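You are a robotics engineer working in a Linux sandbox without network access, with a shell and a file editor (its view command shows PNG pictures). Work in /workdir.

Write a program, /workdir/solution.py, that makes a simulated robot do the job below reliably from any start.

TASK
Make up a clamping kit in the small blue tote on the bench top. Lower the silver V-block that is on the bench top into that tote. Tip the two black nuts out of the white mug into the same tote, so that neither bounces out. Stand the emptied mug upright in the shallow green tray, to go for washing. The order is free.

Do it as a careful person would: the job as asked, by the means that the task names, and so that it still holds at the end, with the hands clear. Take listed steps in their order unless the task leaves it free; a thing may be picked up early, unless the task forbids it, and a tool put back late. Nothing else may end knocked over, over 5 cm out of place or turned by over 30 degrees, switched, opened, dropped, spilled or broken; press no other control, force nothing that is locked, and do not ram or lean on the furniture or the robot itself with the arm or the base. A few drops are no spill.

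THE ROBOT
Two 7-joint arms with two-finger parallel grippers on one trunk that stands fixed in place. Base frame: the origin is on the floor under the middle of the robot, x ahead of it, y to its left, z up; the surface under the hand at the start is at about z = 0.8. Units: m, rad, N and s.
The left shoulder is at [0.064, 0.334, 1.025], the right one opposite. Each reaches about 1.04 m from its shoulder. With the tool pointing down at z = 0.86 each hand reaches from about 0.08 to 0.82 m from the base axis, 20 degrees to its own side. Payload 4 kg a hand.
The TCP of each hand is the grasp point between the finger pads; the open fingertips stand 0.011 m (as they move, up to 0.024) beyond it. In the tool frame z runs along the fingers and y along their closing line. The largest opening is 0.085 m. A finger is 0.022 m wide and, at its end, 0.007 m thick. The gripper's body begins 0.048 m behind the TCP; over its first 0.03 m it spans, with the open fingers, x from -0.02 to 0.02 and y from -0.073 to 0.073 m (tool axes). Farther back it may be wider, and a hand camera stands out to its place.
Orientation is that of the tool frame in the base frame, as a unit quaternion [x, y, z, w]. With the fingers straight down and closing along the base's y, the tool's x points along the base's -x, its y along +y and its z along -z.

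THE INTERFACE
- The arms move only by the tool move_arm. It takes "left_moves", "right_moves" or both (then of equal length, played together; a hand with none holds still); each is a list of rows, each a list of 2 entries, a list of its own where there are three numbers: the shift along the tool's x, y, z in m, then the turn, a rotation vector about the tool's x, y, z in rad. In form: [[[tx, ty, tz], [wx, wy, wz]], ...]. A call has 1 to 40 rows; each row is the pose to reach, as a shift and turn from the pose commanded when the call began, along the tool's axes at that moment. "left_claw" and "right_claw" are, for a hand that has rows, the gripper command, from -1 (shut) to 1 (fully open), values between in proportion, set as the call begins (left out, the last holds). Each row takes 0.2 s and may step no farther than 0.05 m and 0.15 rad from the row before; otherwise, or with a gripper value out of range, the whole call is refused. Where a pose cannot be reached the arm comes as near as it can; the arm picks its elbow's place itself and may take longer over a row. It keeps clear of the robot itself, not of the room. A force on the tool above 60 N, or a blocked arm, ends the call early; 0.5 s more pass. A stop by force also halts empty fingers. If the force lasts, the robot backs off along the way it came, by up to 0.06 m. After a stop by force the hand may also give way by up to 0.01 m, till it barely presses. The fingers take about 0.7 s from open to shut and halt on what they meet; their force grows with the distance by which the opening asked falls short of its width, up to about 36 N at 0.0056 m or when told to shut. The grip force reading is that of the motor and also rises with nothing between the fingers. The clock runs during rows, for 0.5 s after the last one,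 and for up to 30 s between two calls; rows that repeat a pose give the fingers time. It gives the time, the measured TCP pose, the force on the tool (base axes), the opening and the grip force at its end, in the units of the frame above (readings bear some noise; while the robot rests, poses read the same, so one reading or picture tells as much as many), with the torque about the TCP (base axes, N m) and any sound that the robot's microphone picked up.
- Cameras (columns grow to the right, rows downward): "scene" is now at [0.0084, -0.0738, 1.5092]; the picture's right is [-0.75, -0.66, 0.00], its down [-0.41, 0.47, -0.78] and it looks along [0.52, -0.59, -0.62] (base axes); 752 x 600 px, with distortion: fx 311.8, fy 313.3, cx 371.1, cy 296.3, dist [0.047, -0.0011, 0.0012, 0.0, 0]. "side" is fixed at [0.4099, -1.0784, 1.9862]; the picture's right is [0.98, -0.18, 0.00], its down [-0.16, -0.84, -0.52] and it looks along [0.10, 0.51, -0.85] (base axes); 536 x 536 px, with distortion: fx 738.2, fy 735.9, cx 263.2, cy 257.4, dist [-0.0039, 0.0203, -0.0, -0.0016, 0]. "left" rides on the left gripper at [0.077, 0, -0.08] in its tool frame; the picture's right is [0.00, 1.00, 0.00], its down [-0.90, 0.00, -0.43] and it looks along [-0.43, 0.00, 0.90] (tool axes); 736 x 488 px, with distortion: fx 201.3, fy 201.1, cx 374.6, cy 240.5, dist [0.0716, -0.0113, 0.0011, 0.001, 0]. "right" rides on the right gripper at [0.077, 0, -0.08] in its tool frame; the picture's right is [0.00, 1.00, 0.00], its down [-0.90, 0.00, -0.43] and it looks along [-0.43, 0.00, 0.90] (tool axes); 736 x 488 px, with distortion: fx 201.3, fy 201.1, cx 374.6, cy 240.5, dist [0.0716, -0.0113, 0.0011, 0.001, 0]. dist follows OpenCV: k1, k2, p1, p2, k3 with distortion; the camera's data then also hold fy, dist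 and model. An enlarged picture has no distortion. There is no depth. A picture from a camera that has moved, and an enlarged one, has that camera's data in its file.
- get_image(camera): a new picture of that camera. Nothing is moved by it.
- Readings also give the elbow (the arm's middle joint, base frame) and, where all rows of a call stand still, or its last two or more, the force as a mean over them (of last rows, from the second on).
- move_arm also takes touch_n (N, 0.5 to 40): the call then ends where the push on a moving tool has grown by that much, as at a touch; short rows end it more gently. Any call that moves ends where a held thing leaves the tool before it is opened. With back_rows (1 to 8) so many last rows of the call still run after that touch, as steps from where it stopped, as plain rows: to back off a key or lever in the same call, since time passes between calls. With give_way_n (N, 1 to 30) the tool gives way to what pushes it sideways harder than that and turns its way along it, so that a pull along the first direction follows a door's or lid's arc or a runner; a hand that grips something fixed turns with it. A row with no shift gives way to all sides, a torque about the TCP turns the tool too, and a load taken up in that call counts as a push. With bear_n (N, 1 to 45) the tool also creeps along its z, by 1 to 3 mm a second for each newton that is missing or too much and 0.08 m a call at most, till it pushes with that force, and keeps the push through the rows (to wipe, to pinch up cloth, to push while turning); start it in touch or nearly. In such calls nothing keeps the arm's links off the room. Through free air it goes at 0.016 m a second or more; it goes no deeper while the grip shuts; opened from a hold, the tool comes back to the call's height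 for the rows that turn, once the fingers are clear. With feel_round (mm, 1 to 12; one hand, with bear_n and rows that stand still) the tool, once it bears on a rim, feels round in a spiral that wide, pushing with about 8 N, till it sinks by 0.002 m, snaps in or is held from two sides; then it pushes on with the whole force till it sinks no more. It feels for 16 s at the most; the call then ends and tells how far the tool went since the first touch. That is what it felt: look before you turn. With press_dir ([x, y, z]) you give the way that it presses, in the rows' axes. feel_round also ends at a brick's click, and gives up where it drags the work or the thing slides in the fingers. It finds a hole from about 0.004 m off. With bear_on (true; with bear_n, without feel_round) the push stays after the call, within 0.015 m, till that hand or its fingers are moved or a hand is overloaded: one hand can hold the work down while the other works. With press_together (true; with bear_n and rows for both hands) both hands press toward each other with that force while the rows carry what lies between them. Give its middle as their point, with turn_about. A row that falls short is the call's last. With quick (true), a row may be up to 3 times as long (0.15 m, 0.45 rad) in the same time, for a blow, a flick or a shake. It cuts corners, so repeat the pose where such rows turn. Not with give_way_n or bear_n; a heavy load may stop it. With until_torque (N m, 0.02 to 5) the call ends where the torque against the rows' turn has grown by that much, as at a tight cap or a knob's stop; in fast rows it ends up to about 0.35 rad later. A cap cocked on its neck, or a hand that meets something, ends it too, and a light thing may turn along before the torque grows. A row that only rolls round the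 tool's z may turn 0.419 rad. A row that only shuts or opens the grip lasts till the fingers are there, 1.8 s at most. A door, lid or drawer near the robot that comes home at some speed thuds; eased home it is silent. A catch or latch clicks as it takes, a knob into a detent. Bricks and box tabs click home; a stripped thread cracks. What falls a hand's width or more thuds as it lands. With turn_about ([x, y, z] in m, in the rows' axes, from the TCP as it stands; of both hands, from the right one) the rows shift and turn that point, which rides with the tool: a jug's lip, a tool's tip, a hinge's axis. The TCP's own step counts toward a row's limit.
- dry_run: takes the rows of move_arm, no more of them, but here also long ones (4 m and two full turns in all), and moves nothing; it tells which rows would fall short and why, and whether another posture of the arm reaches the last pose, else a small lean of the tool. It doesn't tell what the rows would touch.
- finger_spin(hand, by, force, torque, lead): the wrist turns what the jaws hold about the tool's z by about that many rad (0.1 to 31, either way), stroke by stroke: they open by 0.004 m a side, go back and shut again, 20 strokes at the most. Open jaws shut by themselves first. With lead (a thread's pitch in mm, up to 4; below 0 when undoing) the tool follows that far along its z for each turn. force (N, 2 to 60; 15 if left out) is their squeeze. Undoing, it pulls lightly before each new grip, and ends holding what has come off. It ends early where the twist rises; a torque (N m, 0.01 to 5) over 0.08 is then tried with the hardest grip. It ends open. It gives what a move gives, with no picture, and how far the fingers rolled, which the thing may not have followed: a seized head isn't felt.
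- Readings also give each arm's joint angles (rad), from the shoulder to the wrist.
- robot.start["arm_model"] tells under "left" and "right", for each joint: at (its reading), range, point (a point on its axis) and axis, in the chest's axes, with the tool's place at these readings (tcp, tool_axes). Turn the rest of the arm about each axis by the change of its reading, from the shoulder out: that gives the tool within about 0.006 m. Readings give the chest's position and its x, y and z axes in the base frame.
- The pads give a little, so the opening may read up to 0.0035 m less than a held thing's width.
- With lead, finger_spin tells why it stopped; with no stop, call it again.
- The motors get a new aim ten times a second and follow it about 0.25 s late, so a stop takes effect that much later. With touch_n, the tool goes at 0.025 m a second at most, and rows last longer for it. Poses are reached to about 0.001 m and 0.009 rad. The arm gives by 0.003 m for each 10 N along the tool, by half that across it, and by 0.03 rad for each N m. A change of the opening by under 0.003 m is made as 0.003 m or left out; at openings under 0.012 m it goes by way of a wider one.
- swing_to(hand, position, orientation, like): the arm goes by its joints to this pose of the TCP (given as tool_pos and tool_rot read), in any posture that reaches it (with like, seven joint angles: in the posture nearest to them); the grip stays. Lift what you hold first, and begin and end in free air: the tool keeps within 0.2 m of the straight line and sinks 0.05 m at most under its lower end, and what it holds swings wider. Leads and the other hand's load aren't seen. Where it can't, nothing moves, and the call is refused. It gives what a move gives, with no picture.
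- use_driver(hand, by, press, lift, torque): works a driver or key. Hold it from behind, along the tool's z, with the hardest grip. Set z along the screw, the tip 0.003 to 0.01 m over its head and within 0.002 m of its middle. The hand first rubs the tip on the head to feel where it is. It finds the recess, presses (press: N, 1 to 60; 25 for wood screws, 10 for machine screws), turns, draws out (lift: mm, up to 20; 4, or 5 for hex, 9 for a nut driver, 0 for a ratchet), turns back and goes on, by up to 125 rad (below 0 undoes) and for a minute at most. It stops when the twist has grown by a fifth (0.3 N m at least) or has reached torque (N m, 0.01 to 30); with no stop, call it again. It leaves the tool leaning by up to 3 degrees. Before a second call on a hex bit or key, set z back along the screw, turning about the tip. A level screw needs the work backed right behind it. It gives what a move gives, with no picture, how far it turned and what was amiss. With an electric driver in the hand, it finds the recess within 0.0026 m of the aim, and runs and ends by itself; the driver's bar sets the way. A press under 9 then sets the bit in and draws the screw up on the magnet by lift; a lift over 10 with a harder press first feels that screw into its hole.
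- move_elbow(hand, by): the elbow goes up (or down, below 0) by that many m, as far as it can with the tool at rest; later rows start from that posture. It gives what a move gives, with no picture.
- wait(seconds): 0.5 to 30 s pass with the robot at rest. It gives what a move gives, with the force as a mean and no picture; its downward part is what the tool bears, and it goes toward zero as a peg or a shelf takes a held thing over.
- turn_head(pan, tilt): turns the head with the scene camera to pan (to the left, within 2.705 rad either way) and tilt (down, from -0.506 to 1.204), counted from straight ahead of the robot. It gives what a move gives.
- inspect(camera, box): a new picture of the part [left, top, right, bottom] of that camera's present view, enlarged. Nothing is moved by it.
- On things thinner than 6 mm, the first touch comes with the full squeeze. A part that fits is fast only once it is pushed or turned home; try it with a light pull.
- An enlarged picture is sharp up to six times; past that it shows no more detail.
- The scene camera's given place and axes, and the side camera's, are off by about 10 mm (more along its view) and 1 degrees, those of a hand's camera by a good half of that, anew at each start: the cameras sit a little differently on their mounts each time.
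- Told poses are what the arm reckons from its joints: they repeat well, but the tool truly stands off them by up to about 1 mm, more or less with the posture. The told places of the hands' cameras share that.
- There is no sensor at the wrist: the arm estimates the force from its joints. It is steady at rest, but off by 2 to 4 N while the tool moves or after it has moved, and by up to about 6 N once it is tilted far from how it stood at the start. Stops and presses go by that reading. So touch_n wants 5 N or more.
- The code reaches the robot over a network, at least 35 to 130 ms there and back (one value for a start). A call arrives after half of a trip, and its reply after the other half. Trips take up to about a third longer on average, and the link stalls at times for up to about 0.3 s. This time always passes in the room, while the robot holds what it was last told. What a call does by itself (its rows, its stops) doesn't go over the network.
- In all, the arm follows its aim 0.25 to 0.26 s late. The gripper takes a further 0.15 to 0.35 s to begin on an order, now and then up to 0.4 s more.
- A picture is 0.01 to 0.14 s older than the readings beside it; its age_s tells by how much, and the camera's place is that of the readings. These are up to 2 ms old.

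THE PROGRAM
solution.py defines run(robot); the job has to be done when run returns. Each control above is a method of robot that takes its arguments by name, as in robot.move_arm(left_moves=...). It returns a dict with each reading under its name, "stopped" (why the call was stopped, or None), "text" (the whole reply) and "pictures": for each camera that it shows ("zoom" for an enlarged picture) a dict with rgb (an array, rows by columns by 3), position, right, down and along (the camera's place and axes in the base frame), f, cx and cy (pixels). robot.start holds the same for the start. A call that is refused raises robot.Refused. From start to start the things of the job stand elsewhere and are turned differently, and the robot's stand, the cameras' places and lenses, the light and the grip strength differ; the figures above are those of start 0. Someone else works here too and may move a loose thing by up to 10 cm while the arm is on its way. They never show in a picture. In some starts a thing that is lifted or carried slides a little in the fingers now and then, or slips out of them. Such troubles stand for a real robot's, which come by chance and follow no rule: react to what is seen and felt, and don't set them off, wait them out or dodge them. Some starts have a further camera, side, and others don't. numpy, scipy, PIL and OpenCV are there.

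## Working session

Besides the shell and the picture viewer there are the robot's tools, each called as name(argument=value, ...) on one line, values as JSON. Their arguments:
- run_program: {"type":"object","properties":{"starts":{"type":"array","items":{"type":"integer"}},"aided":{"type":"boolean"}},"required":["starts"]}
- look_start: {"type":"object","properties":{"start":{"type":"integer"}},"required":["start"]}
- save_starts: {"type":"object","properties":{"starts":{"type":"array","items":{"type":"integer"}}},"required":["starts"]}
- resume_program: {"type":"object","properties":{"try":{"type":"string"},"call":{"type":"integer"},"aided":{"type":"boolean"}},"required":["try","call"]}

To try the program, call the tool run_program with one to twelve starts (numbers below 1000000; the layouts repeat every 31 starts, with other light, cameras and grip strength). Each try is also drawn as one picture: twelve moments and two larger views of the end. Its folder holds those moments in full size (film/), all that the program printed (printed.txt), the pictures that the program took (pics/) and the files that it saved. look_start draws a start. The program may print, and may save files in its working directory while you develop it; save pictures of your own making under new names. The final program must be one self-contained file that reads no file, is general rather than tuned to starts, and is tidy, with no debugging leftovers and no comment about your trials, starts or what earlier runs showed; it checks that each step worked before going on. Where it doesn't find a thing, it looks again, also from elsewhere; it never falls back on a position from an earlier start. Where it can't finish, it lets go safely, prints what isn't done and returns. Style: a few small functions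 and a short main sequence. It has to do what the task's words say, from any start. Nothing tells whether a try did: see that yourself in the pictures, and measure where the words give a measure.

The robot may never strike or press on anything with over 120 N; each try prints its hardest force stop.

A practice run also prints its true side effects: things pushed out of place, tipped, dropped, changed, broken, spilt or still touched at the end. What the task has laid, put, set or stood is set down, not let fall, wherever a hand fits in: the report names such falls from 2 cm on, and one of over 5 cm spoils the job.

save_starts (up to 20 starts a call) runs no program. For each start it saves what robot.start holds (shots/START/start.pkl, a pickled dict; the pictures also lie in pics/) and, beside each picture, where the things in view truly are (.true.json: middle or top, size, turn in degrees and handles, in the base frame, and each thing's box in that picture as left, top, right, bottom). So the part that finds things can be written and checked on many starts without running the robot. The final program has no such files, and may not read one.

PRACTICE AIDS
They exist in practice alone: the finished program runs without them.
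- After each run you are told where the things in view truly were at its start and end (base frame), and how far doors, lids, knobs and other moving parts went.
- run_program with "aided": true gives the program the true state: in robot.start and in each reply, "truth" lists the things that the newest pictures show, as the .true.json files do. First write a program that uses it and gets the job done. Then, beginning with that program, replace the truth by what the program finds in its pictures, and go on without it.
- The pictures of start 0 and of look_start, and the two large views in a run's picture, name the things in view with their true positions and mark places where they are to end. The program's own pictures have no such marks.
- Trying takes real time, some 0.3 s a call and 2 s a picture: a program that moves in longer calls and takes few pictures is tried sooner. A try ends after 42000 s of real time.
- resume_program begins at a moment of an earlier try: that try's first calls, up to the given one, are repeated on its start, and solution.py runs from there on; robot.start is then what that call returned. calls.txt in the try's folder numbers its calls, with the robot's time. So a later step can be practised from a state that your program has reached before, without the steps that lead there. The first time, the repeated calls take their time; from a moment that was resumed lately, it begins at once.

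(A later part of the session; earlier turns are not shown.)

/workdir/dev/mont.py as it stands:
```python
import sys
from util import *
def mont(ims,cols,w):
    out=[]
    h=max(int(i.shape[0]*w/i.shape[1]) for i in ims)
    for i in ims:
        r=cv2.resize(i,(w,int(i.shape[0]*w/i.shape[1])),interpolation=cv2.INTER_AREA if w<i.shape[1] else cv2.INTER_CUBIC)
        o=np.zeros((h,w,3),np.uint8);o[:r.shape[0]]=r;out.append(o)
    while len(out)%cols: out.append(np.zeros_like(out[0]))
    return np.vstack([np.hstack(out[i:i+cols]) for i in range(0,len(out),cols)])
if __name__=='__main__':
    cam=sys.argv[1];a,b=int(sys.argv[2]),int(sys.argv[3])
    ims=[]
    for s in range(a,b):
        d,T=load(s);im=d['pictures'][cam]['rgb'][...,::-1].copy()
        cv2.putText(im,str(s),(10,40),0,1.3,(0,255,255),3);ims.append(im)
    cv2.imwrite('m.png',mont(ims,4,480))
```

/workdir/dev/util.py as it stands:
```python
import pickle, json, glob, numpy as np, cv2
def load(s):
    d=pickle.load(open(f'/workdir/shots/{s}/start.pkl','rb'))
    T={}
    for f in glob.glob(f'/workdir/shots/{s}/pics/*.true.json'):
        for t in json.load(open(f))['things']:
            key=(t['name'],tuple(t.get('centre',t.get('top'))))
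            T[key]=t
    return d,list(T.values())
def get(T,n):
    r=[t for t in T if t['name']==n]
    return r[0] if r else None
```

run_program(starts=[0], aided=true)

```text
start 0: the program ran to its end; ended at 17 s after 10 calls; force stops 0; side effects: none; picture: runs/003_start0/film.png
truly, at the start (base frame, m): vee block middle [0.623, -0.506, 0.82], turned 45.0 degrees; small parts tote middle [0.424, -0.622, 0.85], turned 54.0 degrees; mug middle [0.51, -0.394, 0.847], turned -90.0 degrees; flange nut middle [0.51, -0.36, 0.815], turned -90.0 degrees; finished parts tote top [0.799, -0.34, 0.805], turned 177.0 degrees; die block middle [0.49, -0.046, 0.81], turned -88.0 degrees; die block middle [0.41, -0.047, 0.81], turned -89.0 degrees; die block middle [0.49, -0.135, 0.81], turned -89.0 degrees; die block middle [0.41, -0.135, 0.81], turned -90.0 degrees; die block middle [0.49, 0.042, 0.81], turned -88.0 degrees; die block middle [0.41, 0.043, 0.81], turned -93.0 degrees; die block middle [0.49, -0.227, 0.81], turned -86.0 degrees; die block middle [0.411, -0.228, 0.81], turned -91.0 degrees
truly, at the end (base frame, m): vee block middle [0.623, -0.506, 0.82], turned 45.0 degrees; small parts tote middle [0.424, -0.622, 0.85], turned 54.0 degrees; mug middle [0.51, -0.394, 0.847], turned -90.0 degrees; tee nut middle [0.51, -0.392, 0.816], turned -90.0 degrees; flange nut middle [0.51, -0.36, 0.815], turned -90.0 degrees; finished parts tote top [0.799, -0.34, 0.805], turned 177.0 degrees; die block middle [0.49, -0.227, 0.81], turned -86.0 degrees; die block middle [0.411, -0.228, 0.81], turned -91.0 degrees; die block middle [0.49, -0.135, 0.81], turned -89.0 degrees; die block middle [0.41, -0.135, 0.81], turned -90.0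 degrees; die block middle [0.49, -0.046, 0.81], turned -88.0 degrees; die block middle [0.41, -0.047, 0.81], turned -89.0 degrees; finished parts tote middle [0.799, -0.34, 0.84], turned 177.0 degrees; grinding room bench first drawer middle [0.496, -0.287, 0.671], slid to 0.0 (shut 0.0, open 0.372); die block middle [0.49, 0.042, 0.81], turned -88.0 degrees; die block middle [0.41, 0.043, 0.81], turned -93.0 degrees
truly, parts that move: grinding room bench first drawer slides from 0 (shut) to 372 (open) mm: 0 at the start, 0 to 0 on the way, 0 at the end
ght_width': 0.085, 'right_finger_force': 0.0, 'right_joint angles': [0.026, 0.311, -0.058, 1.312, 0.019, 1.52, -0.082], 'right_elbow': [0.188, -0.332, 1.426], 'chest position': [-0.0001, -0.0, 1.0248], 'chest axes': [[1.0, 0.0, 0.0], [0.0, 1.0, 0.0], [0.0, 0.0, 1.0]], 'head pan, tilt': [-0.853, 0.668], 'pictures': {}}
## insp {'stopped': None, 'text': '2.66 times; it has an f, cx and cy of its own', '2.66 times; it has an f, cx and cy of its own': '', 'pictures': {'zoom': {'position': array([0.4997, 0.1299, 1.3266]), 'right': array([-1.    ,  0.0029, -0.0033]), 'down': array([ 0.0043,  0.4289, -0.9033]), 'along': array([-0.0011, -0.9033, -0.4289]), 'f': 536.2, 'cx': 367.2, 'cy': 460.9, 'age_s': 0.03, 'rgb': (486, 736, 3)}}}
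## move {'stopped': None, 'text': "clock: 14.9\nleft_tool_pos: [0.5, 0.05, 1.2497]\nleft_tool_rot: [0.499, -0.501, 0.499, 0.501]\nleft_ft_force: [-0.6, 0.5, 1.6]\nleft_ft_torque: [0.33, -0.42, 0.25]\nleft_width: 0.085\nleft_finger_force: 0.1\nleft_joint angles: [-0.59, 0.55, -0.798, 1.665, -1.29, 1.281, 2.054]\nleft_elbow: [0.235, 0.456, 1.3859]\nright_tool_pos: [0.5002, -0.3006, 1.1003]\nright_tool_rot: [0.708, 0.707, 0.002, 0.002]\nright_ft_force: [0.8, -0.2, -0.1]\nright_ft_torque: [0.03, 0.11, -0.04]\nright_width: 0.085\nright_finger_force: 0.1\nright_joint angles: [-0.599, 0.524, -1.168, 1.295, 0.48, 1.613, 1.08]\nright_elbow: [0.224, -0.4529, 1.3919]\nright joints allow a turn about the tool's z of: [4.538, -2.443]\nchest position: [-0.0001, -0.0, 1.0248]\nchest axes: [[1.0, 0.0, 0.0], [0.0, 1.0, 0.0], [0.0, 0.0, 1.0]]\nhead pan, tilt: [-0.853, 0.668]", 'clock': 14.9, 'left_tool_pos': [0.5, 0.05, 1.2497], 'left_tool_rot': [0.499, -0.501, 0.499, 0.501], 'left_ft_force': [-0.6, 0.5, 1.6], 'left_ft_torque': [0.33, -0.42, 0.25], 'left_width': 0.085, 'left_finger_force': 0.1, 'left_joint angles': [-0.59, 0.55, -0.798, 1.665, -1.29, 1.281, 2.054], 'left_elbow': [0.235, 0.456, 1.3859], 'right_tool_pos': [0.5002, -0.3006, 1.1003], 'right_tool_rot': [0.708, 0.707, 0.002, 0.002], 'right_ft_force': [0.8, -0.2, -0.1], 'right_ft_torque': [0.03, 0.11, -0.04], 'right_width': 0.085, 'right_finger_force': 0.1, 'right_joint angles': [-0.599, 0.524, -1.168, 1.295, 0.48, 1.613, 1.08], 'right_elbow': [0.224, -0.4529, 1.3919], "right joints allow a turn about the tool's z of": [4.538, -2.443], 'chest position': [-0.0001, -0.0, 1.0248], 'chest axes': [[1.0, 0.0, 0.0], [0.0, 1.0, 0.0], [0.0, 0.0, 1.0]], 'head pan, tilt': [-0.853, 0.668], 'pictures': {}}
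```

```bash
cd /workdir; ls runs/003_start0 runs/003_start0/*/; head -c 2600 runs/003_start0/printed.txt; echo; cat runs/003_start0/calls.txt | cut -c1-200; cd dev; python3 -c "
from mont import *
L=pickle.load(open('../runs/003_start0/log.pkl','rb'))
ims=[r['pictures']['zoom']['rgb'][...,::-1] for r in L if 'zoom' in r['pictures']]+[L[1]['pictures']['left']['rgb'][...,::-1]]
cv2.imwrite('m.png',mont(ims,2,736))
"
```

```text
runs/003_start0:
calls.txt
film
film.png
log.pkl
pics
printed.txt
solution.py

runs/003_start0/film/:
00_0s.png
01_0s.png
02_0s.png
03_13s.png
04_13s.png
05_13s.png
06_13s.png
07_13s.png
08_13s.png
09_17s.png
10_17s.png
11_17s.png

runs/003_start0/pics/:
000_left.json
000_left.png
000_right.json
000_right.png
000_scene.json
000_scene.png
000_side.json
000_side.png
006_zoom.json
006_zoom.png
007_left.json
007_left.png
009_zoom.json
009_zoom.png
011_zoom.json
011_zoom.png
['Refused', 'start']
## dry {'stopped': None, 'text': 'right hand would fall short: row 2, 3, 4 (row 2: joint 6 at its end (1 is at the shoulder); short by 0.309 m and 0.0 rad; another posture of the arm reaches the last pose)', 'right hand would fall short': 'row 2, 3, 4 (row 2: joint 6 at its end (1 is at the shoulder); short by 0.309 m and 0.0 rad; another posture of the arm reaches the last pose)', 'pictures': {}}
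## dry {'stopped': None, 'text': 'every row is in reach', 'every row is in reach': '', 'pictures': {}}
## swing {'stopped': None, 'text': 'clock: 4.7\nleft_tool_pos: [0.5003, 0.05, 1.2497]\nleft_tool_rot: [-0.499, 0.501, -0.499, -0.501]\nleft_ft_force: [-0.1, -0.3, 1.5]\nleft_ft_torque: [0.28, -0.51, 0.1]\nleft_width: 0.085\nleft_finger_force: 0.0\nleft_joint angles: [-0.59, 0.55, -0.799, 1.665, -1.29, 1.281, 2.054]\nleft_elbow: [0.235, 0.456, 1.3859]\nright_tool_pos: [0.3063, -0.4485, 1.1608]\nright_tool_rot: [-0.001, 1.0, 0.0, 0.0]\nright_ft_force: [-0.2, 0.0, 0.5]\nright_ft_torque: [0.03, -0.06, -0.02]\nright_width: 0.085\nright_finger_force: 0.1\nright_joint angles: [-1.026, -0.096, -0.496, 1.567, -0.045, 1.658, -2.611]\nright_elbow: [0.0321, -0.296, 1.443]\nchest position: [-0.0001, -0.0, 1.0248]\nchest axes: [[1.0, 0.0, 0.0], [0.0, 1.0, 0.0], [0.0, 0.0, 1.0]]\nhead pan, tilt: [-0.853, 0.668]', 'clock': 4.7, 'left_tool_pos': [0.5003, 0.05, 1.2497], 'left_tool_rot': [-0.499, 0.501, -0.499, -0.501], 'left_ft_force': [-0.1, -0.3, 1.5], 'left_ft_torque': [0.28, -0.51, 0.1], 'left_width': 0.085, 'left_finger_force': 0.0, 'left_joint angles': [-0.59, 0.55, -0.799, 1.665, -1.29, 1.281, 2.054], 'left_elbow': [0.235, 0.456, 1.3859], 'right_tool_pos': [0.3063, -0.4485, 1.1608], 'right_tool_rot': [-0.001, 1.0, 0.0, 0.0], 'right_ft_force': [-0.2, 0.0, 0.5], 'right_ft_torque': [0.03, -0.06, -0.02], 'right_width': 0.085, 'right_finger_force': 0.1, 'right_joint angles': [-1.026, -0.096, -0.496, 1.567, -0.045, 1.658, -2.611], 'right_elbow': [0.0321, -0.296, 1.443], 'chest position': [-0.0001, -0.0, 1.0248], 'chest axes': [[1.0, 0.0, 0.0], [0.0, 1.0, 0.0], [0.0, 0.0, 1.0]], 'head pan, tilt': [-0.853, 0.668], 'pictures': {}}
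## swing {'stopped': None, 'text': 'clock: 12.8\nleft_tool_pos: [0.5, 0.0501, 1.2497]\nleft_tool_rot: [0.499, -0.501, 0.499, 0.501]\nleft_ft_force: [-0.5, 0.5, 1.6]\nleft_ft_torque: [0.33, -0.42, 0.24]\nleft_width: 0.085\nleft_finger_force: 0.1\nleft_joint angles: [-0.592, 0.55, -0.798, 1.665, -1.29, 1.281, 2.054]\nleft_elbow: [0.235, 0.456, 1.3859]\nright_tool_pos: [0.4999, -0.2994, 1.1]\nright_tool_rot: [1.0, 0.001, -0.001, 0.001]
1 0.1 s dry_run
2 0.1 s dry_run
3 4.7 s swing_to
4 12.8 s swing_to
5 12.9 s inspect
6 12.9 s get_image
7 14.9 s move_arm
8 15.0 s inspect
9 16.4 s move_arm
10 16.5 s inspect
```

View /workdir/dev/m.png

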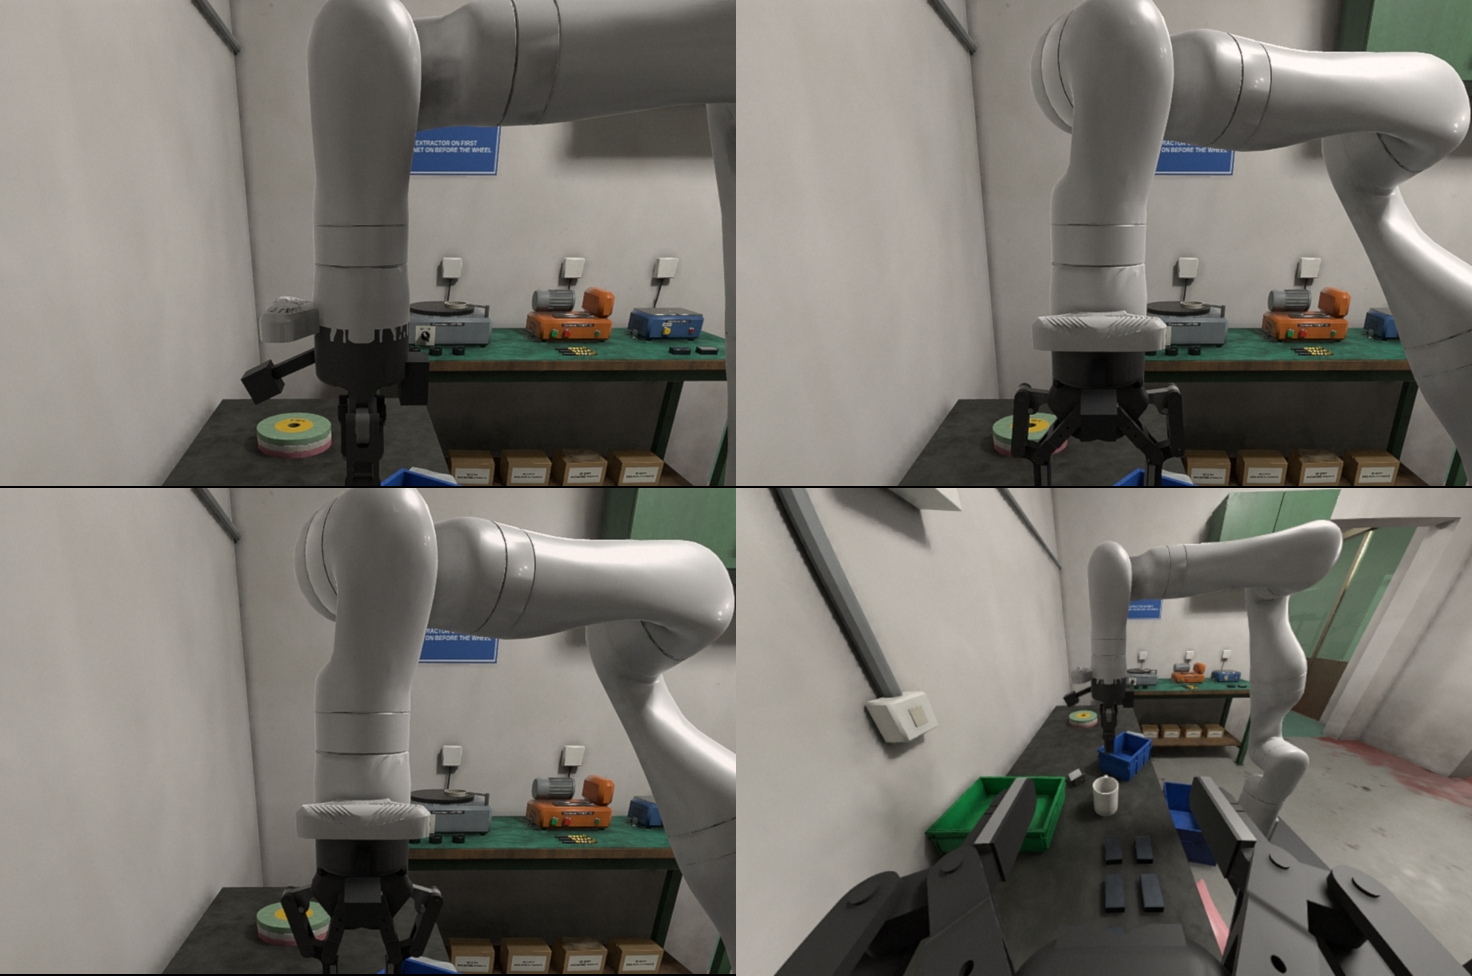

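```bash
cd /workdir/dev; cat > t1.py <<'E'
from mont import *
from scipy.spatial.transform import Rotation as R
np.set_printoptions(precision=4,suppress=True)
L=pickle.load(open('../runs/003_start0/log.pkl','rb'))
def bp(p,u,v,y):
    d=p['along']+p['right']*(u-p['cx'])/p['f']+p['down']*(v-p['cy'])/p['f']
    return p['position']+d*(y-p['position'][1])/d[1]
p=L[0]['pictures']['zoom']
o=bp(p,362,480,-0.3)
for n,(u,v,y) in dict(cam1=(241,377,-.285),cam2=(270,360,-.285),cam3=(284,386,-.285),cam4=(255,404,-.285),vis1=(259,312,-.26),vis2=(262,342,-.26),vis3=(275,297,-.3),back1=(429,362,-.29),back2=(428,404,-.29),bodyL=(316,375,-.3),bodyR=(408,350,-.3),bodyB=(330,392,-.3),wl=(313,240,-.3),wr=(410,240,-.3),wl2=(307,60,-.3),wr2=(421,60,-.3)).items():
    q=bp(p,u,v,y);print(n,round(q[0]-o[0],3),round(1.1-q[2],3))
print(o)
p=L[2]['pictures']['zoom']
for n,(u,v,y) in dict(visL=(1032-736,335,-.24),visR=(1170-736,335,-.24),camL=(1081-736,410,-.21),camR=(1118-736,410,-.21),fl=(1012-736,440,-.29),fr=(1185-736,440,-.29)).items():
    q=bp(p,u,v,y);print(n,round(q[0]-o[0],3),round(1.1-q[2],3))
d,T=load(0)
m=d['arm_model']['right']
def fk(q):
    Rm=np.eye(3);t=np.zeros(3);P=[];A=[]
    for i in range(7):
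        a=Rm@m['axis'][i];pt=Rm@m['point'][i]+t;P.append(pt);A.append(a)
        r=R.from_rotvec(a/np.linalg.norm(a)*(q[i]-m['at'][i])).as_matrix();Rm=r@Rm;t=r@(t-pt)+pt
    return Rm@m['tcp']+t+d['chest position'],Rm@np.array(m['tool_axes']).T,np.array(P)+d['chest position'],np.array(A)
q=np.array([0.026, 0.311, -0.058, 1.312, 0.019, 1.52, -0.082])
p0,R0,P,A=fk(q);print(p0,R.from_matrix(R0).as_quat(),P[3])
for k in range(1,21):
    Rt=R0@R.from_rotvec([0,0,-np.pi/2*k/20]).as_matrix()
    for it in range(3):
        p,Rm,P,A=fk(q);J=np.vstack([np.cross(A,p-P).T,A.T])
        q=q+np.linalg.pinv(J)@np.r_[p0-p,R.from_matrix(Rt@Rm.T).as_rotvec()]
print(q)
print(fk(np.zeros(7)))
print(L[3]['right_joint angles'],L[3]['right_width'])
E
python3 t1.py
```

```text
cam1 0.096 -0.104
cam2 0.071 -0.118
cam3 0.062 -0.096
cam4 0.087 -0.081
vis1 0.072 -0.159
vis2 0.072 -0.138
vis3 0.066 -0.163
back1 -0.054 -0.114
back2 -0.055 -0.079
bodyL 0.037 -0.101
bodyR -0.038 -0.122
bodyB 0.026 -0.086
wl 0.035 -0.204
wr -0.037 -0.204
wl2 0.034 -0.313
wr2 -0.041 -0.313
[ 0.5039 -0.3     1.1034]
visL 0.044 -0.147
visR -0.051 -0.147
camL 0.01 -0.103
camR -0.015 -0.103
fl 0.073 -0.047
fr -0.074 -0.047
[ 0.5005 -0.3001  1.0999] [ 1.      0.0001 -0.0003  0.0006] [ 0.1883 -0.3321  1.4256]
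[-0.1605  0.3306 -0.3354  1.3046  0.1083  1.5248  1.4079]
(array([ 0.0597, -0.3287,  2.0695]), array([[-1.    ,  0.    , -0.0002],
       [-0.    , -1.    , -0.    ],
       [-0.0002, -0.    ,  1.    ]]), array([[ 0.0599, -0.33  ,  0.8964],
       [ 0.0599, -0.3354,  1.0248],
       [ 0.0599, -0.3417,  1.2352],
       [ 0.0598, -0.3354,  1.4456],
       [ 0.0598, -0.329 ,  1.654 ],
       [ 0.0598, -0.3289,  1.76  ],
       [ 0.0597, -0.3287,  1.9274]]), array([[ 0.    ,  0.    ,  1.    ],
       [ 0.0001,  1.    ,  0.    ],
       [ 0.0001, -0.    , -1.    ],
       [ 0.    ,  1.    ,  0.    ],
       [ 0.0002,  0.    , -1.    ],
       [-0.    ,  1.    ,  0.    ],
       [ 0.0002,  0.    , -1.    ]]))
[-0.599, 0.524, -1.166, 1.293, 0.48, 1.614, 1.079] 0.0425
```

```bash
cd /workdir/dev; cat >> util.py <<'E'
def project(p,P):
    d=P-p['position'];z=d@p['along'];z=np.where(z>1e-3,z,np.nan);x=d@p['right']/z;y=d@p['down']/z
    if 'dist' in p:
        k1,k2,p1,p2,k3=p['dist'];r2=np.minimum(x*x+y*y,5);k=1+k1*r2+k2*r2*r2+k3*r2**3
        x,y=x*k+2*p1*x*y+p2*(r2+2*x*x),y*k+p1*(r2+2*y*y)+2*p2*x*y
    return np.stack([p['cx']+p['f']*x,p['cy']+p.get('fy',p['f'])*y],-1)
def top(p,z,x0=0.1,x1=1.3,y0=-1.3,y1=0.7,res=0.0025):
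    X,Y=np.meshgrid(np.arange(x1,x0,-res),np.arange(y1,y0,-res),indexing='ij')
    uv=np.nan_to_num(project(p,np.dstack([X,Y,X*0+z])),nan=-9).astype(np.float32)
    return cv2.remap(p['rgb'],uv[...,0],uv[...,1],cv2.INTER_LINEAR)
def ray(p,u,v):
    K=np.array([[p['f'],0,p['cx']],[0,p.get('fy',p['f']),p['cy']],[0,0,1]])
    x,y=cv2.undistortPoints(np.array([[[u,v]]],float),K,p.get('dist',np.zeros(5)))[0,0]
    d=p['along']+x*p['right']+y*p['down'];return p['position'],d/np.linalg.norm(d)
def tri(rs):
    A=sum(np.eye(3)-np.outer(d,d) for o,d in rs);b=sum((np.eye(3)-np.outer(d,d))@o for o,d in rs);return np.linalg.solve(A,b)
E
python3 -c "
from mont import *
np.set_printoptions(precision=3,suppress=True)
d,T=load(0);P=d['pictures']
L=pickle.load(open('../runs/003_start0/log.pkl','rb'));l=L[1]['pictures']['left']
print('switch',tri([ray(P['scene'],161,221),ray(P['side'],483,68),ray(l,918-736,716-488)]))
print('switch low',tri([ray(P['scene'],150,238),ray(l,903-736,743-488)]))
ims=[]
for s,c in((0,'left'),(24,'side'),(20,'left'),(20,'right')):
    d,T=load(s);im=top(d['pictures'][c],0.8)[...,::-1].copy()
    for x in np.arange(0.2,1.3,0.2):
        for y in np.arange(-1.2,0.7,0.2):
            q=(int((0.7-y)/0.0025),int((1.3-x)/0.0025));cv2.circle(im,q,2,(0,255,255),-1);cv2.putText(im,'%.1f,%.1f'%(x,y),q,0,0.33,(0,255,255))
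    ims.append(im)
cv2.imwrite('m.png',mont(ims,2,800))
"
```

```text
switch [ 0.911 -0.293  1.156]
switch low [ 0.93  -0.257  1.113]
```

View /workdir/dev/m.png

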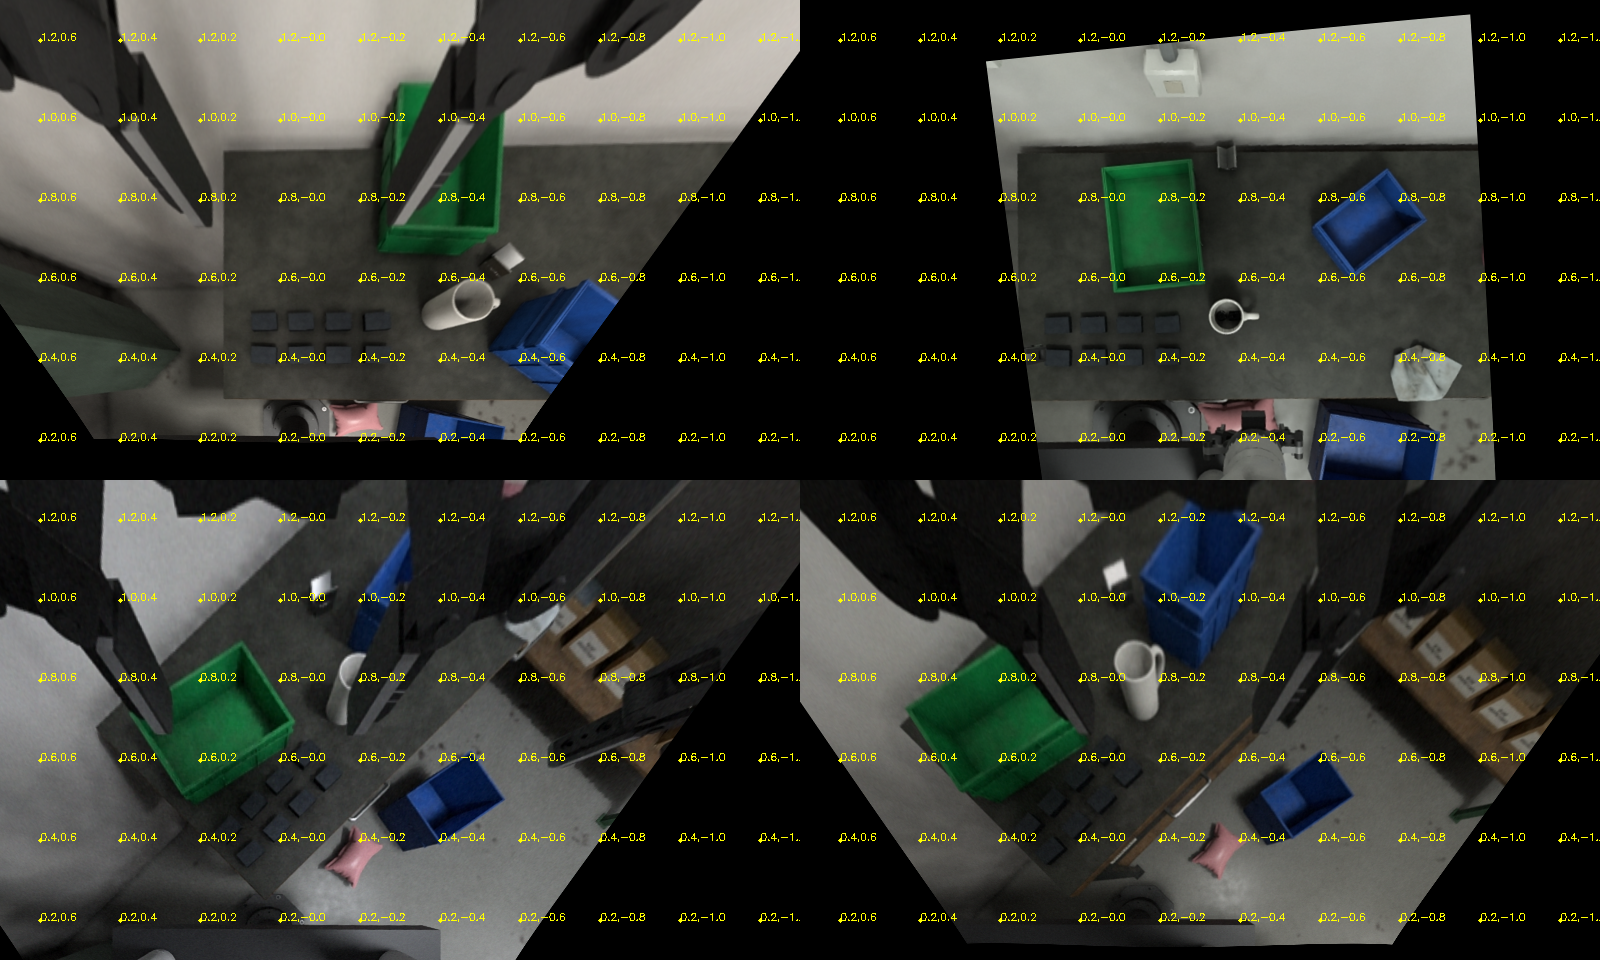

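```bash
cd /workdir/dev; mkdir -p parts; cat > parts/10_head.py <<'E'
"""Make up the clamping kit: V-block into the blue tote, nuts tipped in after it, mug into the green tray.

The right hand does the work and its camera does the looking. Poses are 4 x 4 matrices in the base frame.
"""
import itertools
from collections import namedtuple

import cv2
import numpy as np
from scipy.optimize import least_squares
from scipy.spatial.transform import Rotation

BENCH = 0.8
SIZE = {"tote": np.array([0.200, 0.140, 0.100]), "tray": np.array([0.280, 0.200, 0.080]),
        "block": np.array([0.050, 0.044, 0.040]), "mug": np.array([0.078, 0.078, 0.095])}
BIN_WALL, BIN_FLOOR = 0.009, 0.005
MUG_R, MUG_H, HANDLE_OUT = 0.039, 0.095, 0.077
OPEN = 0.085
SHOULDER, UPPER_ARM, FOREARM, HAND = np.array([0.062, -0.333, 1.025]), 0.421, 0.314, 0.310
UP = np.array([0.0, 0.0, 1.0])
rad = np.radians


class Trouble(Exception):
    """A step did not work; the message says how."""


# ---------------------------------------------------------------- poses

def shift(x=0.0, y=0.0, z=0.0):
    xyz = np.stack(np.broadcast_arrays(x, y, z), -1)
    pose = np.tile(np.eye(4), xyz.shape[:-1] + (1, 1))
    pose[..., :3, 3] = xyz
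    return pose


def turn(axis, angle):
    i, j = {"x": (1, 2), "y": (2, 0), "z": (0, 1)}[axis]
    pose = np.tile(np.eye(4), np.shape(angle) + (1, 1))
    pose[..., i, i] = pose[..., j, j] = np.cos(angle)
    pose[..., j, i], pose[..., i, j] = np.sin(angle), -np.sin(angle)
    return pose


def from_vector(six):
    pose = shift(*six[:3])
    pose[:3, :3] = Rotation.from_rotvec(six[3:]).as_matrix()
    return pose


def to_vector(pose):
    return np.r_[pose[:3, 3], Rotation.from_matrix(pose[:3, :3]).as_rotvec()]


def standing(x, y, yaw, z=BENCH):
    """Pose of a thing, whose origin is the middle of its foot."""
    return shift(x, y, z) @ turn("z", yaw)


def pointing(x, y, z, heading, lean):
    """Tool pose that leans from straight down toward the heading, with the camera on that side."""
    return shift(x, y, z) @ turn("z", heading) @ turn("y", -lean) @ turn("x", np.pi)


def apply(pose, points):
    return points @ np.swapaxes(pose[..., :3, :3], -1, -2) + pose[..., None, :3, 3]


inverse = np.linalg.inv


def unit(v):
    return v / (np.linalg.norm(v, axis=-1, keepdims=True) + 1e-12)


def wrap(angle):
    return (angle + np.pi) % (2 * np.pi) - np.pi


def yaw_of(pose):
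    return np.arctan2(pose[..., 1, 0], pose[..., 0, 0])


def bearing(pose):
    """Direction from the shoulder to a pose."""
    return np.arctan2(pose[..., 1, 3] - SHOULDER[1], pose[..., 0, 3] - SHOULDER[0])


def grid(*axes):
    return [a.ravel() for a in np.meshgrid(*axes, indexing="ij")]


def span(half, step):
    return np.arange(-round(half / step), round(half / step) + 1) * step

E
cat > parts/30_plan.py <<'E'

# ---------------------------------------------------------------- room to move

def balls(radius, xs, ys, zs):
    x, y, z = grid(xs, ys, zs)
    return np.c_[x, y, z, np.full(len(x), radius)]


def hand_balls(width):
    """The hand at this opening as balls (x, y, z, radius) in the tool frame."""
    swing = np.arcsin((width / 2 - 0.0055) / 0.0575)
    knuckle = np.array([width / 2 + 0.0077, 0.0575 * np.cos(swing) - 0.077])
    outer = knuckle + [0.018, -0.0065]
    crank = np.array([0.031, -0.083]) + 0.032 * np.array([np.sin(swing + 0.99), np.cos(swing + 0.99)])
    parts = [balls(0.005, [-0.007, 0.007], [width / 2 + 0.004, -width / 2 - 0.004],
                   knuckle[1] + np.array([0.040, 0.032, 0.024, 0.016]))]
    for ends, half, count in ((([0.024, -0.064], knuckle), 0.013, 4), ((knuckle + [0.004, 0.006], outer), 0.007, 3),
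                              ((outer, crank), 0.005, 5)):
        parts += [balls(0.0075, [-half, half], [-y, y], [z]) for y, z in np.linspace(*ends, count)]
    parts += [balls(0.040, [0], [0], [-0.112]), balls(0.044, [0], [0], np.linspace(-0.135, -0.215, 4)),
              balls(0.052, [0], [0], [-0.25, -0.28, -0.31]), balls(0.020, [0], [-0.025, 0, 0.025], [-0.085]),
              balls(0.013, [-0.045], [-0.01, 0.01], [-0.088, -0.105]),
              balls(0.021, [0.079], [0], [-0.1]), balls(0.013, [0.055], [0], [-0.118]),
              balls(0.020, [0.055], [-0.035, 0, 0.035], [-0.149])]
    return np.vstack(parts)


def thing_balls(name):
    if name == "block":
        return balls(0.003, *[np.linspace(-h, h, 4) for h in SIZE[name][:2] / 2 - 0.002], [0.002, 0.02, 0.038])
    angle, z = grid(np.arange(16) * np.pi / 8, np.linspace(0.005, MUG_H - 0.005, 6))
    body = np.c_[0.033 * np.cos(angle), 0.033 * np.sin(angle), z, np.full(len(z), 0.007)]
    return np.vstack([body, balls(0.008, [0.052, HANDLE_OUT - 0.007], [0], np.linspace(0.03, 0.08, 4))])


def loaded_hand(width, name, grip):
    """Hand and held thing as balls; grip is the thing's pose in the tool frame."""
    load = thing_balls(name)
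    return np.vstack([hand_balls(width), np.c_[apply(grip, load[:, :3]), load[:, 3]]])


def outside(*excess):
    """Signed distance to a solid, from how far a point lies beyond each of its bounds."""
    return np.sqrt(sum(np.maximum(e, 0) ** 2 for e in excess)) + np.minimum(np.maximum.reduce(excess), 0)


def distance(name, points):
    """Signed distance from points, in a thing's own frame, to that thing."""
    x, y, z = np.moveaxis(points, -1, 0)
    if name == "wall":
        return np.where(z > 0.28, -0.015, 0.025) - x
    if name == "handle":
        return outside(abs(x - 0.056) - 0.021, abs(y) - 0.008, z - 0.089)
    if name == "mug":
        return np.minimum(outside(np.hypot(x, y) - MUG_R, z - MUG_H), distance("handle", points))
    length, width, height = SIZE[name]
    if name == "block":
        return outside(abs(x) - length / 2, abs(y) - width / 2, z - height)
    ring = abs(outside(abs(x) - (length - BIN_WALL) / 2, abs(y) - (width - BIN_WALL) / 2)) - BIN_WALL / 2
    return outside(ring, z - height)


def clearance(poses, body, obstacles):
    """Least gap between the balls of a body and the obstacles, for each tool pose."""
    flat = poses.reshape(-1, 4, 4)
    gaps = np.full(len(flat), np.inf)
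    for first in range(0, len(flat), 2000):
        part = slice(first, first + 2000)
        for name, place in obstacles.items():
            points = apply((inverse(place) @ flat[part]).astype(np.float32), body[:, :3].astype(np.float32))
            gaps[part] = np.minimum(gaps[part], (distance(name, points) - body[:, 3]).min(-1))
    return gaps.reshape(poses.shape[:-2])


def strain(poses):
    """How near to its joint limits the arm must go for each pose: 0 at ease, 1 and more out of reach."""
    across, along = poses[..., :3, 1], poses[..., :3, 2]
    wrist = poses[..., :3, 3] - HAND * along - SHOULDER
    length = np.linalg.norm(wrist, axis=-1, keepdims=True)
    line = wrist / length
    ahead = (UPPER_ARM ** 2 - FOREARM ** 2 + length ** 2) / (2 * length)
    aside = np.sqrt(np.maximum(UPPER_ARM ** 2 - ahead ** 2, 1e-4))
    side = unit(np.cross(UP, line))
    best = np.inf
    for swivel in span(0.8, 0.4):
        elbow = ahead * line + aside * (np.cos(swivel) * np.cross(line, side) + np.sin(swivel) * side)
        forearm = unit(wrist - elbow)
        bend = np.arccos(np.clip((forearm * along).sum(-1), -1, 1))
        roll = np.arccos(np.clip(-(unit(np.cross(forearm, along)) * across).sum(-1), -1, 1))
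        best = np.minimum(best, np.maximum((bend - 1.7) / 0.3, (roll - 2.2) / 0.8).clip(0) + 0.2 * abs(swivel))
    return np.maximum.reduce([best, (length[..., 0] - 0.69) / 0.04, (0.33 - length[..., 0]) / 0.07])


def ranked(paths, body, obstacles, cost):
    """Order of the tool paths that are free and in reach, the best first."""
    effort = strain(paths).max(-1)
    usable = np.flatnonzero(effort < 1)
    gap = clearance(paths[usable], body, obstacles).min(-1)
    total = cost[usable] + effort[usable] ** 2 + 3 * (1 - gap / 0.018).clip(0) ** 2
    return usable[np.argsort(total)][gap[np.argsort(total)] > 0.001]


def others(world, *names):
    return {name: place for name, place in world.items() if name not in names}


def lifted(poses, rises, backs):
    """Paths that come down to each pose from above and from behind."""
    back = unit(poses[..., None, :3, 0] * [1, 1, 0]) * np.reshape(backs, (-1, 1))
    return shift(-back[..., 0], -back[..., 1], np.asarray(rises)) @ poses[..., None, :, :]


# ---------------------------------------------------------------- plans: tool paths, the best first

def block_grasps(world):
    block = world["block"]
    quarter, lean = grid(np.arange(4), rad(np.arange(0, 66, 5)))
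    heading = yaw_of(block) + quarter * np.pi / 2
    back = 0.008 * np.sin(lean)
    poses = pointing(block[0, 3] - back * np.cos(heading), block[1, 3] - back * np.sin(heading),
                     block[2, 3] + 0.031, heading, lean)
    paths = lifted(poses, [0.12, 0.08, 0.05, 0.025, 0], [0.04, 0.02, 0, 0, 0])
    tote = world["tote"]
    leans = rad(np.arange(0, 46, 5))
    fitting = leans[np.argmax(np.r_[strain(pointing(tote[0, 3], tote[1, 3], BENCH + 0.15, bearing(tote), leans[:-1])) < 0.5, True])]
    cost = 1.5 * abs(lean - fitting) + 0.1 * abs(wrap(heading - bearing(block)))
    return paths[ranked(paths, hand_balls(0.068), others(world, "block"), cost)]


def set_downs(world, name, target, grip, width, spots, tips):
    """Paths that lower the held thing to the floor of a bin; spots are (x, y, cost) in the bin's frame."""
    spot, yaw, tip = grid(np.arange(len(spots)), np.arange(36) * np.pi / 18, tips)
    x, y, cost = spots[spot].T
    hinge = np.arctan2(*inverse(grip)[1::-1, 1]) - np.pi / 2
    places = world[target] @ standing(x, y, yaw, BIN_FLOOR + 0.025 * abs(np.sin(tip)))
    poses = places @ turn("z", hinge) @ turn("y", tip) @ turn("z", -hinge) @ inverse(grip)
    paths = lifted(poses, np.linspace(SIZE[target][2] + 0.015, 0, 5), np.zeros(5))
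    cost = cost + 3 * abs(tip) + 0.1 * abs(wrap(yaw_of(poses) - bearing(poses)))
    return paths[ranked(paths, loaded_hand(width, name, grip), others(world, name), cost)]


def block_set_downs(world, grip, width):
    x, y = grid(span(0.05, 0.01), span(0.03, 0.01))
    spots = np.c_[x, y, 0.6 - 12 * abs(x)]
    return set_downs(world, "block", "tote", grip, width + 0.012, spots, rad([0, 10, 20, -10]))


def mug_set_downs(world, grip):
    x, y = grid(span(0.075, 0.015), span(0.03, 0.015))
    spots = np.c_[x, y, 4 * np.hypot(x, y)]
    return set_downs(world, "mug", "tray", grip, OPEN, spots, [0.0])


def mug_grasps(world):
    mug = world["mug"]
    heading, lean = grid(np.arange(72) * np.pi / 36, rad([55, 50, 45]))
    poses = pointing(mug[0, 3], mug[1, 3], mug[2, 3] + MUG_H - 0.028, heading, lean)
    paths = poses[:, None] @ shift(z=np.array([-0.11, -0.08, -0.05, -0.025, 0]))
    cost = 6 * (rad(55) - lean) + 0.3 * abs(wrap(heading - bearing(mug)))
    return paths[ranked(paths, hand_balls(OPEN), {**others(world, "mug"), "handle": mug}, cost)]


TILTS = rad([90, 100, 110, 120, 130, 140])


def pours(world, grip):
    """Paths that tip the held mug about its lip, low over the free part of the tote."""
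    tote = world["tote"]
    x, y, heading, roll, height = grid(span(0.06, 0.02), span(0.04, 0.02), np.arange(24) * np.pi / 12,
                                       rad(span(45, 15)), SIZE["tote"][2] + np.arange(0.0, 0.07, 0.01))
    flight = np.stack([np.c_[x + d * np.cos(heading), y + d * np.sin(heading), 0 * x + 0.03]
                       for d in (0.0, 0.03, 0.06)])
    room = (SIZE["tote"][:2] / 2 - BIN_WALL - abs(flight[..., :2])).min((0, 2))
    cost = 3 * (1 - room / 0.05).clip(0) ** 2 + 25 * (height - 0.1)
    if "block" in world:
        apart = distance("block", apply(inverse(world["block"]) @ tote, flight[1:])).min(0)
        cost += (1 - apart.clip(0) / 0.03).clip(0)
    keep = room > 0.02
    far_side = np.arctan2(*inverse(grip)[1::-1, 2])
    lips = tote @ standing(x[keep], y[keep], heading[keep], height[keep])
    in_mug = shift(-MUG_R, 0, -MUG_H) @ turn("z", roll[keep] - far_side) @ inverse(grip)
    paths = lips[:, None] @ turn("y", TILTS) @ in_mug[:, None]
    return paths[ranked(paths, loaded_hand(0.078, "mug", grip), others(world, "mug"), cost[keep])]

E
cat > t2.py <<'E'
import time,sys
from util import *
exec(open('parts/10_head.py').read()+open('parts/30_plan.py').read())
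np.set_printoptions(precision=3,suppress=True)
def world_of(T):
    w={}
    for k,n in dict(block='vee block',tote='small parts tote',mug='mug',tray='finished parts tote').items():
        t=get(T,n);c=t.get('centre',t.get('top'));w[k]=standing(c[0],c[1],rad(t['yaw']))
    a=yaw_of(w['mug'])
    t=get(T,'mug');h=np.array(t['handles'][0]);
    w['mug']=standing(*(h[:2]-0.0715*np.array([np.cos(a),np.sin(a)])),a)
    w['wall']=standing(0.92,0,0) if abs(a+np.pi/2)<.1 else standing(1.0,0.1,np.pi/4)
    return w
if __name__=='__main__':
  for s in range(31):
    d,T=load(s);w=world_of(T);t0=time.time()
    deg=lambda p:(round(np.degrees(wrap(yaw_of(p)-bearing(p)))),round(np.degrees(np.arccos(-p[2,2]))))
    g=block_grasps(w)
    if not len(g): print(s,'no grasp');continue
    g=g[0];grip=inverse(g[-1])@w['block']
    p=block_set_downs(w,grip,0.05)
    if not len(p): print(s,'no place',deg(g[-1]));continue
    p=p[0];o=f"{s:2d} pick{deg(g[-1])} c{clearance(g,hand_balls(.068),others(w,'block')).min():.3f} s{strain(g).max():.1f} | put{deg(p[-1])} c{clearance(p,loaded_hand(.062,'block',grip),others(w,'block')).min():.3f} s{strain(p).max():.1f} {(inverse(w['tote'])@p[-1]@grip)[:2,3]}"
    w['block']=p[-1]@grip
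    g=mug_grasps(w)[0];grip=inverse(g[-1])@w['mug']
    o+=f" | mug{deg(g[-1])} c{clearance(g,hand_balls(OPEN),{**others(w,'mug'),'handle':w['mug']}).min():.3f} s{strain(g).max():.1f}"
    p=pours(w,grip);n=len(p);p=p[0];m=p[0]@grip
    o+=f" | pour {n} az{np.degrees(wrap(np.arctan2(p[-1,1,2],p[-1,0,2])-bearing(p[-1]))):.0f} z{m[2,3]-MUG_R:.2f} s{strain(p).max():.1f}"
    p=mug_set_downs(w,grip)[0]
    o+=f" | tray{deg(p[-1])} c{clearance(p,loaded_hand(OPEN,'mug',grip),others(w,'mug')).min():.3f} s{strain(p).max():.1f} t{time.time()-t0:.0f}"
    print(o)
E
python3 t2.py
```

```text
 0 pick(-28, 0) c0.018 s0.0 | put(2, 0) c0.018 s0.0 [ 0.   -0.02] | mug(-54, 55) c0.023 s0.2 | pour 3574 az99 z0.94 s0.2 | tray(-2, 55) c0.017 s0.1 t1
 1 pick(2, 20) c0.064 s0.0 | put(-6, 10) c0.012 s0.0 [ 0.02 -0.01] | mug(-50, 55) c0.023 s0.2 | pour 3880 az53 z0.96 s0.0 | tray(30, 55) c0.017 s0.1 t1
 2 pick(35, 35) c0.080 s0.3 | put(-24, 25) c0.002 s0.0 [-0.04 -0.02] | mug(-96, 50) c0.002 s0.2 | pour 2643 az-63 z0.97 s0.0 | tray(46, 50) c0.020 s0.0 t1
 3 pick(-9, 35) c0.050 s0.0 | put(8, 25) c0.002 s0.0 [0.04 0.02] | mug(-53, 55) c0.026 s0.2 | pour 3656 az-28 z0.96 s0.0 | tray(-76, 55) c0.023 s0.0 t1
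 4 pick(0, 15) c0.063 s0.0 | put(15, 15) c0.006 s0.3 [ 0.01 -0.02] | mug(-50, 55) c0.023 s0.2 | pour 2492 az53 z0.96 s0.0 | tray(55, 55) c0.017 s0.0 t1
 5 pick(69, 5) c0.041 s0.0 | put(45, 5) c0.012 s0.1 [-0.01  0.01] | mug(-53, 55) c0.023 s0.2 | pour 3256 az46 z0.96 s0.0 | tray(-45, 55) c0.020 s0.1 t1
 6 pick(-19, 5) c0.071 s0.3 | put(-6, 5) c0.018 s0.0 [-0.   -0.02] | mug(-50, 55) c0.023 s0.2 | pour 3548 az89 z0.94 s0.1 | tray(-38, 55) c0.018 s0.0 t1
7 no place (-6, 25)
 8 pick(-2, 10) c0.173 s0.1 | put(-39, 10) c0.012 s0.0 [-0.01 -0.02] | mug(-59, 55) c0.035 s0.2 | pour 3450 az52 z0.95 s0.0 | tray(48, 55) c0.020 s0.2 t1
9 no place (11, 40)
10 pick(10, 5) c0.041 s0.0 | put(16, 5) c0.013 s0.2 [-0.01  0.01] | mug(-57, 55) c0.029 s0.2 | pour 3232 az-1 z0.95 s0.2 | tray(4, 55) c0.020 s0.2 t1
11 no grasp
12 pick(44, 5) c0.093 s0.0 | put(17, 5) c0.013 s0.2 [-0.01  0.01] | mug(-57, 55) c0.029 s0.2 | pour 3226 az-15 z0.96 s0.1 | tray(48, 55) c0.017 s0.1 t1
13 pick(-85, 0) c0.027 s0.3 | put(-33, 0) c0.015 s0.0 [ 0.01 -0.  ] | mug(-57, 55) c0.029 s0.2 | pour 3504 az-47 z0.96 s0.0 | tray(-26, 55) c0.018 s0.2 t1
14 pick(11, 25) c0.020 s0.2 | put(-50, 15) c0.009 s0.0 [0.01 0.02] | mug(-54, 55) c0.016 s0.2 | pour 3953 az46 z0.94 s0.0 | tray(-5, 55) c0.017 s0.2 t1
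15 pick(23, 15) c0.055 s0.3 | put(21, 5) c0.015 s0.0 [0.01 0.01] | mug(-53, 55) c0.026 s0.2 | pour 3809 az-47 z0.96 s0.0 | tray(-41, 55) c0.023 s0.1 t1
16 pick(19, 0) c0.101 s0.0 | put(-16, 0) c0.015 s0.0 [0.01 0.  ] | mug(-61, 55) c0.032 s0.2 | pour 3213 az-45 z0.96 s0.0 | tray(-55, 55) c0.023 s0.1 t1
17 pick(42, 15) c0.031 s0.0 | put(20, 5) c0.015 s0.0 [0.01 0.01] | mug(-54, 55) c0.019 s0.2 | pour 3600 az-48 z0.96 s0.0 | tray(-34, 55) c0.023 s0.0 t1
18 pick(-64, 0) c0.025 s0.0 | put(-23, 0) c0.015 s0.0 [-0.01  0.  ] | mug(-53, 55) c0.017 s0.2 | pour 3666 az-74 z0.96 s0.0 | tray(79, 55) c0.017 s0.0 t1
19 pick(8, 20) c0.043 s0.1 | put(-28, 10) c0.012 s0.0 [-0.02  0.01] | mug(-50, 55) c0.023 s0.2 | pour 3799 az44 z0.96 s0.0 | tray(-61, 55) c0.018 s0.0 t1
20 no grasp
21 pick(56, 0) c0.026 s0.0 | put(-9, 0) c0.015 s0.0 [-0.01 -0.  ] | mug(-58, 55) c0.024 s0.2 | pour 3628 az-38 z0.96 s0.0 | tray(-12, 55) c0.018 s0.2 t1
22 no place (6, 30)
23 pick(107, 5) c0.017 s0.0 | put(-54, 5) c0.018 s0.0 [0.   0.02] | mug(-46, 50) c0.009 s0.8 | pour 2384 az40 z0.95 s0.0 | tray(76, 50) c0.018 s0.1 t1
24 pick(5, 30) c0.015 s0.0 | put(35, 20) c0.003 s0.5 [-0.01  0.02] | mug(-55, 55) c0.023 s0.2 | pour 2287 az-9 z0.96 s0.2 | tray(-6, 55) c0.017 s0.2 t1
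25 no grasp
26 pick(24, 20) c0.072 s0.2 | put(-46, 10) c0.012 s0.4 [0.01 0.01] | mug(-53, 55) c0.026 s0.2 | pour 2953 az-35 z0.96 s0.0 | tray(36, 55) c0.017 s0.0 t1
27 pick(-27, 10) c0.048 s0.3 | put(10, 10) c0.012 s0.0 [ 0.01 -0.02] | mug(-54, 55) c0.019 s0.2 | pour 4023 az-14 z0.96 s0.1 | tray(40, 55) c0.014 s0.0 t1
28 no grasp
29 pick(-60, 5) c0.017 s0.0 | put(-19, 5) c0.012 s0.0 [0.01 0.01] | mug(-55, 55) c0.019 s0.2 | pour 3260 az-23 z0.96 s0.1 | tray(9, 55) c0.017 s0.2 t1
30 no place (-32, 60)
```

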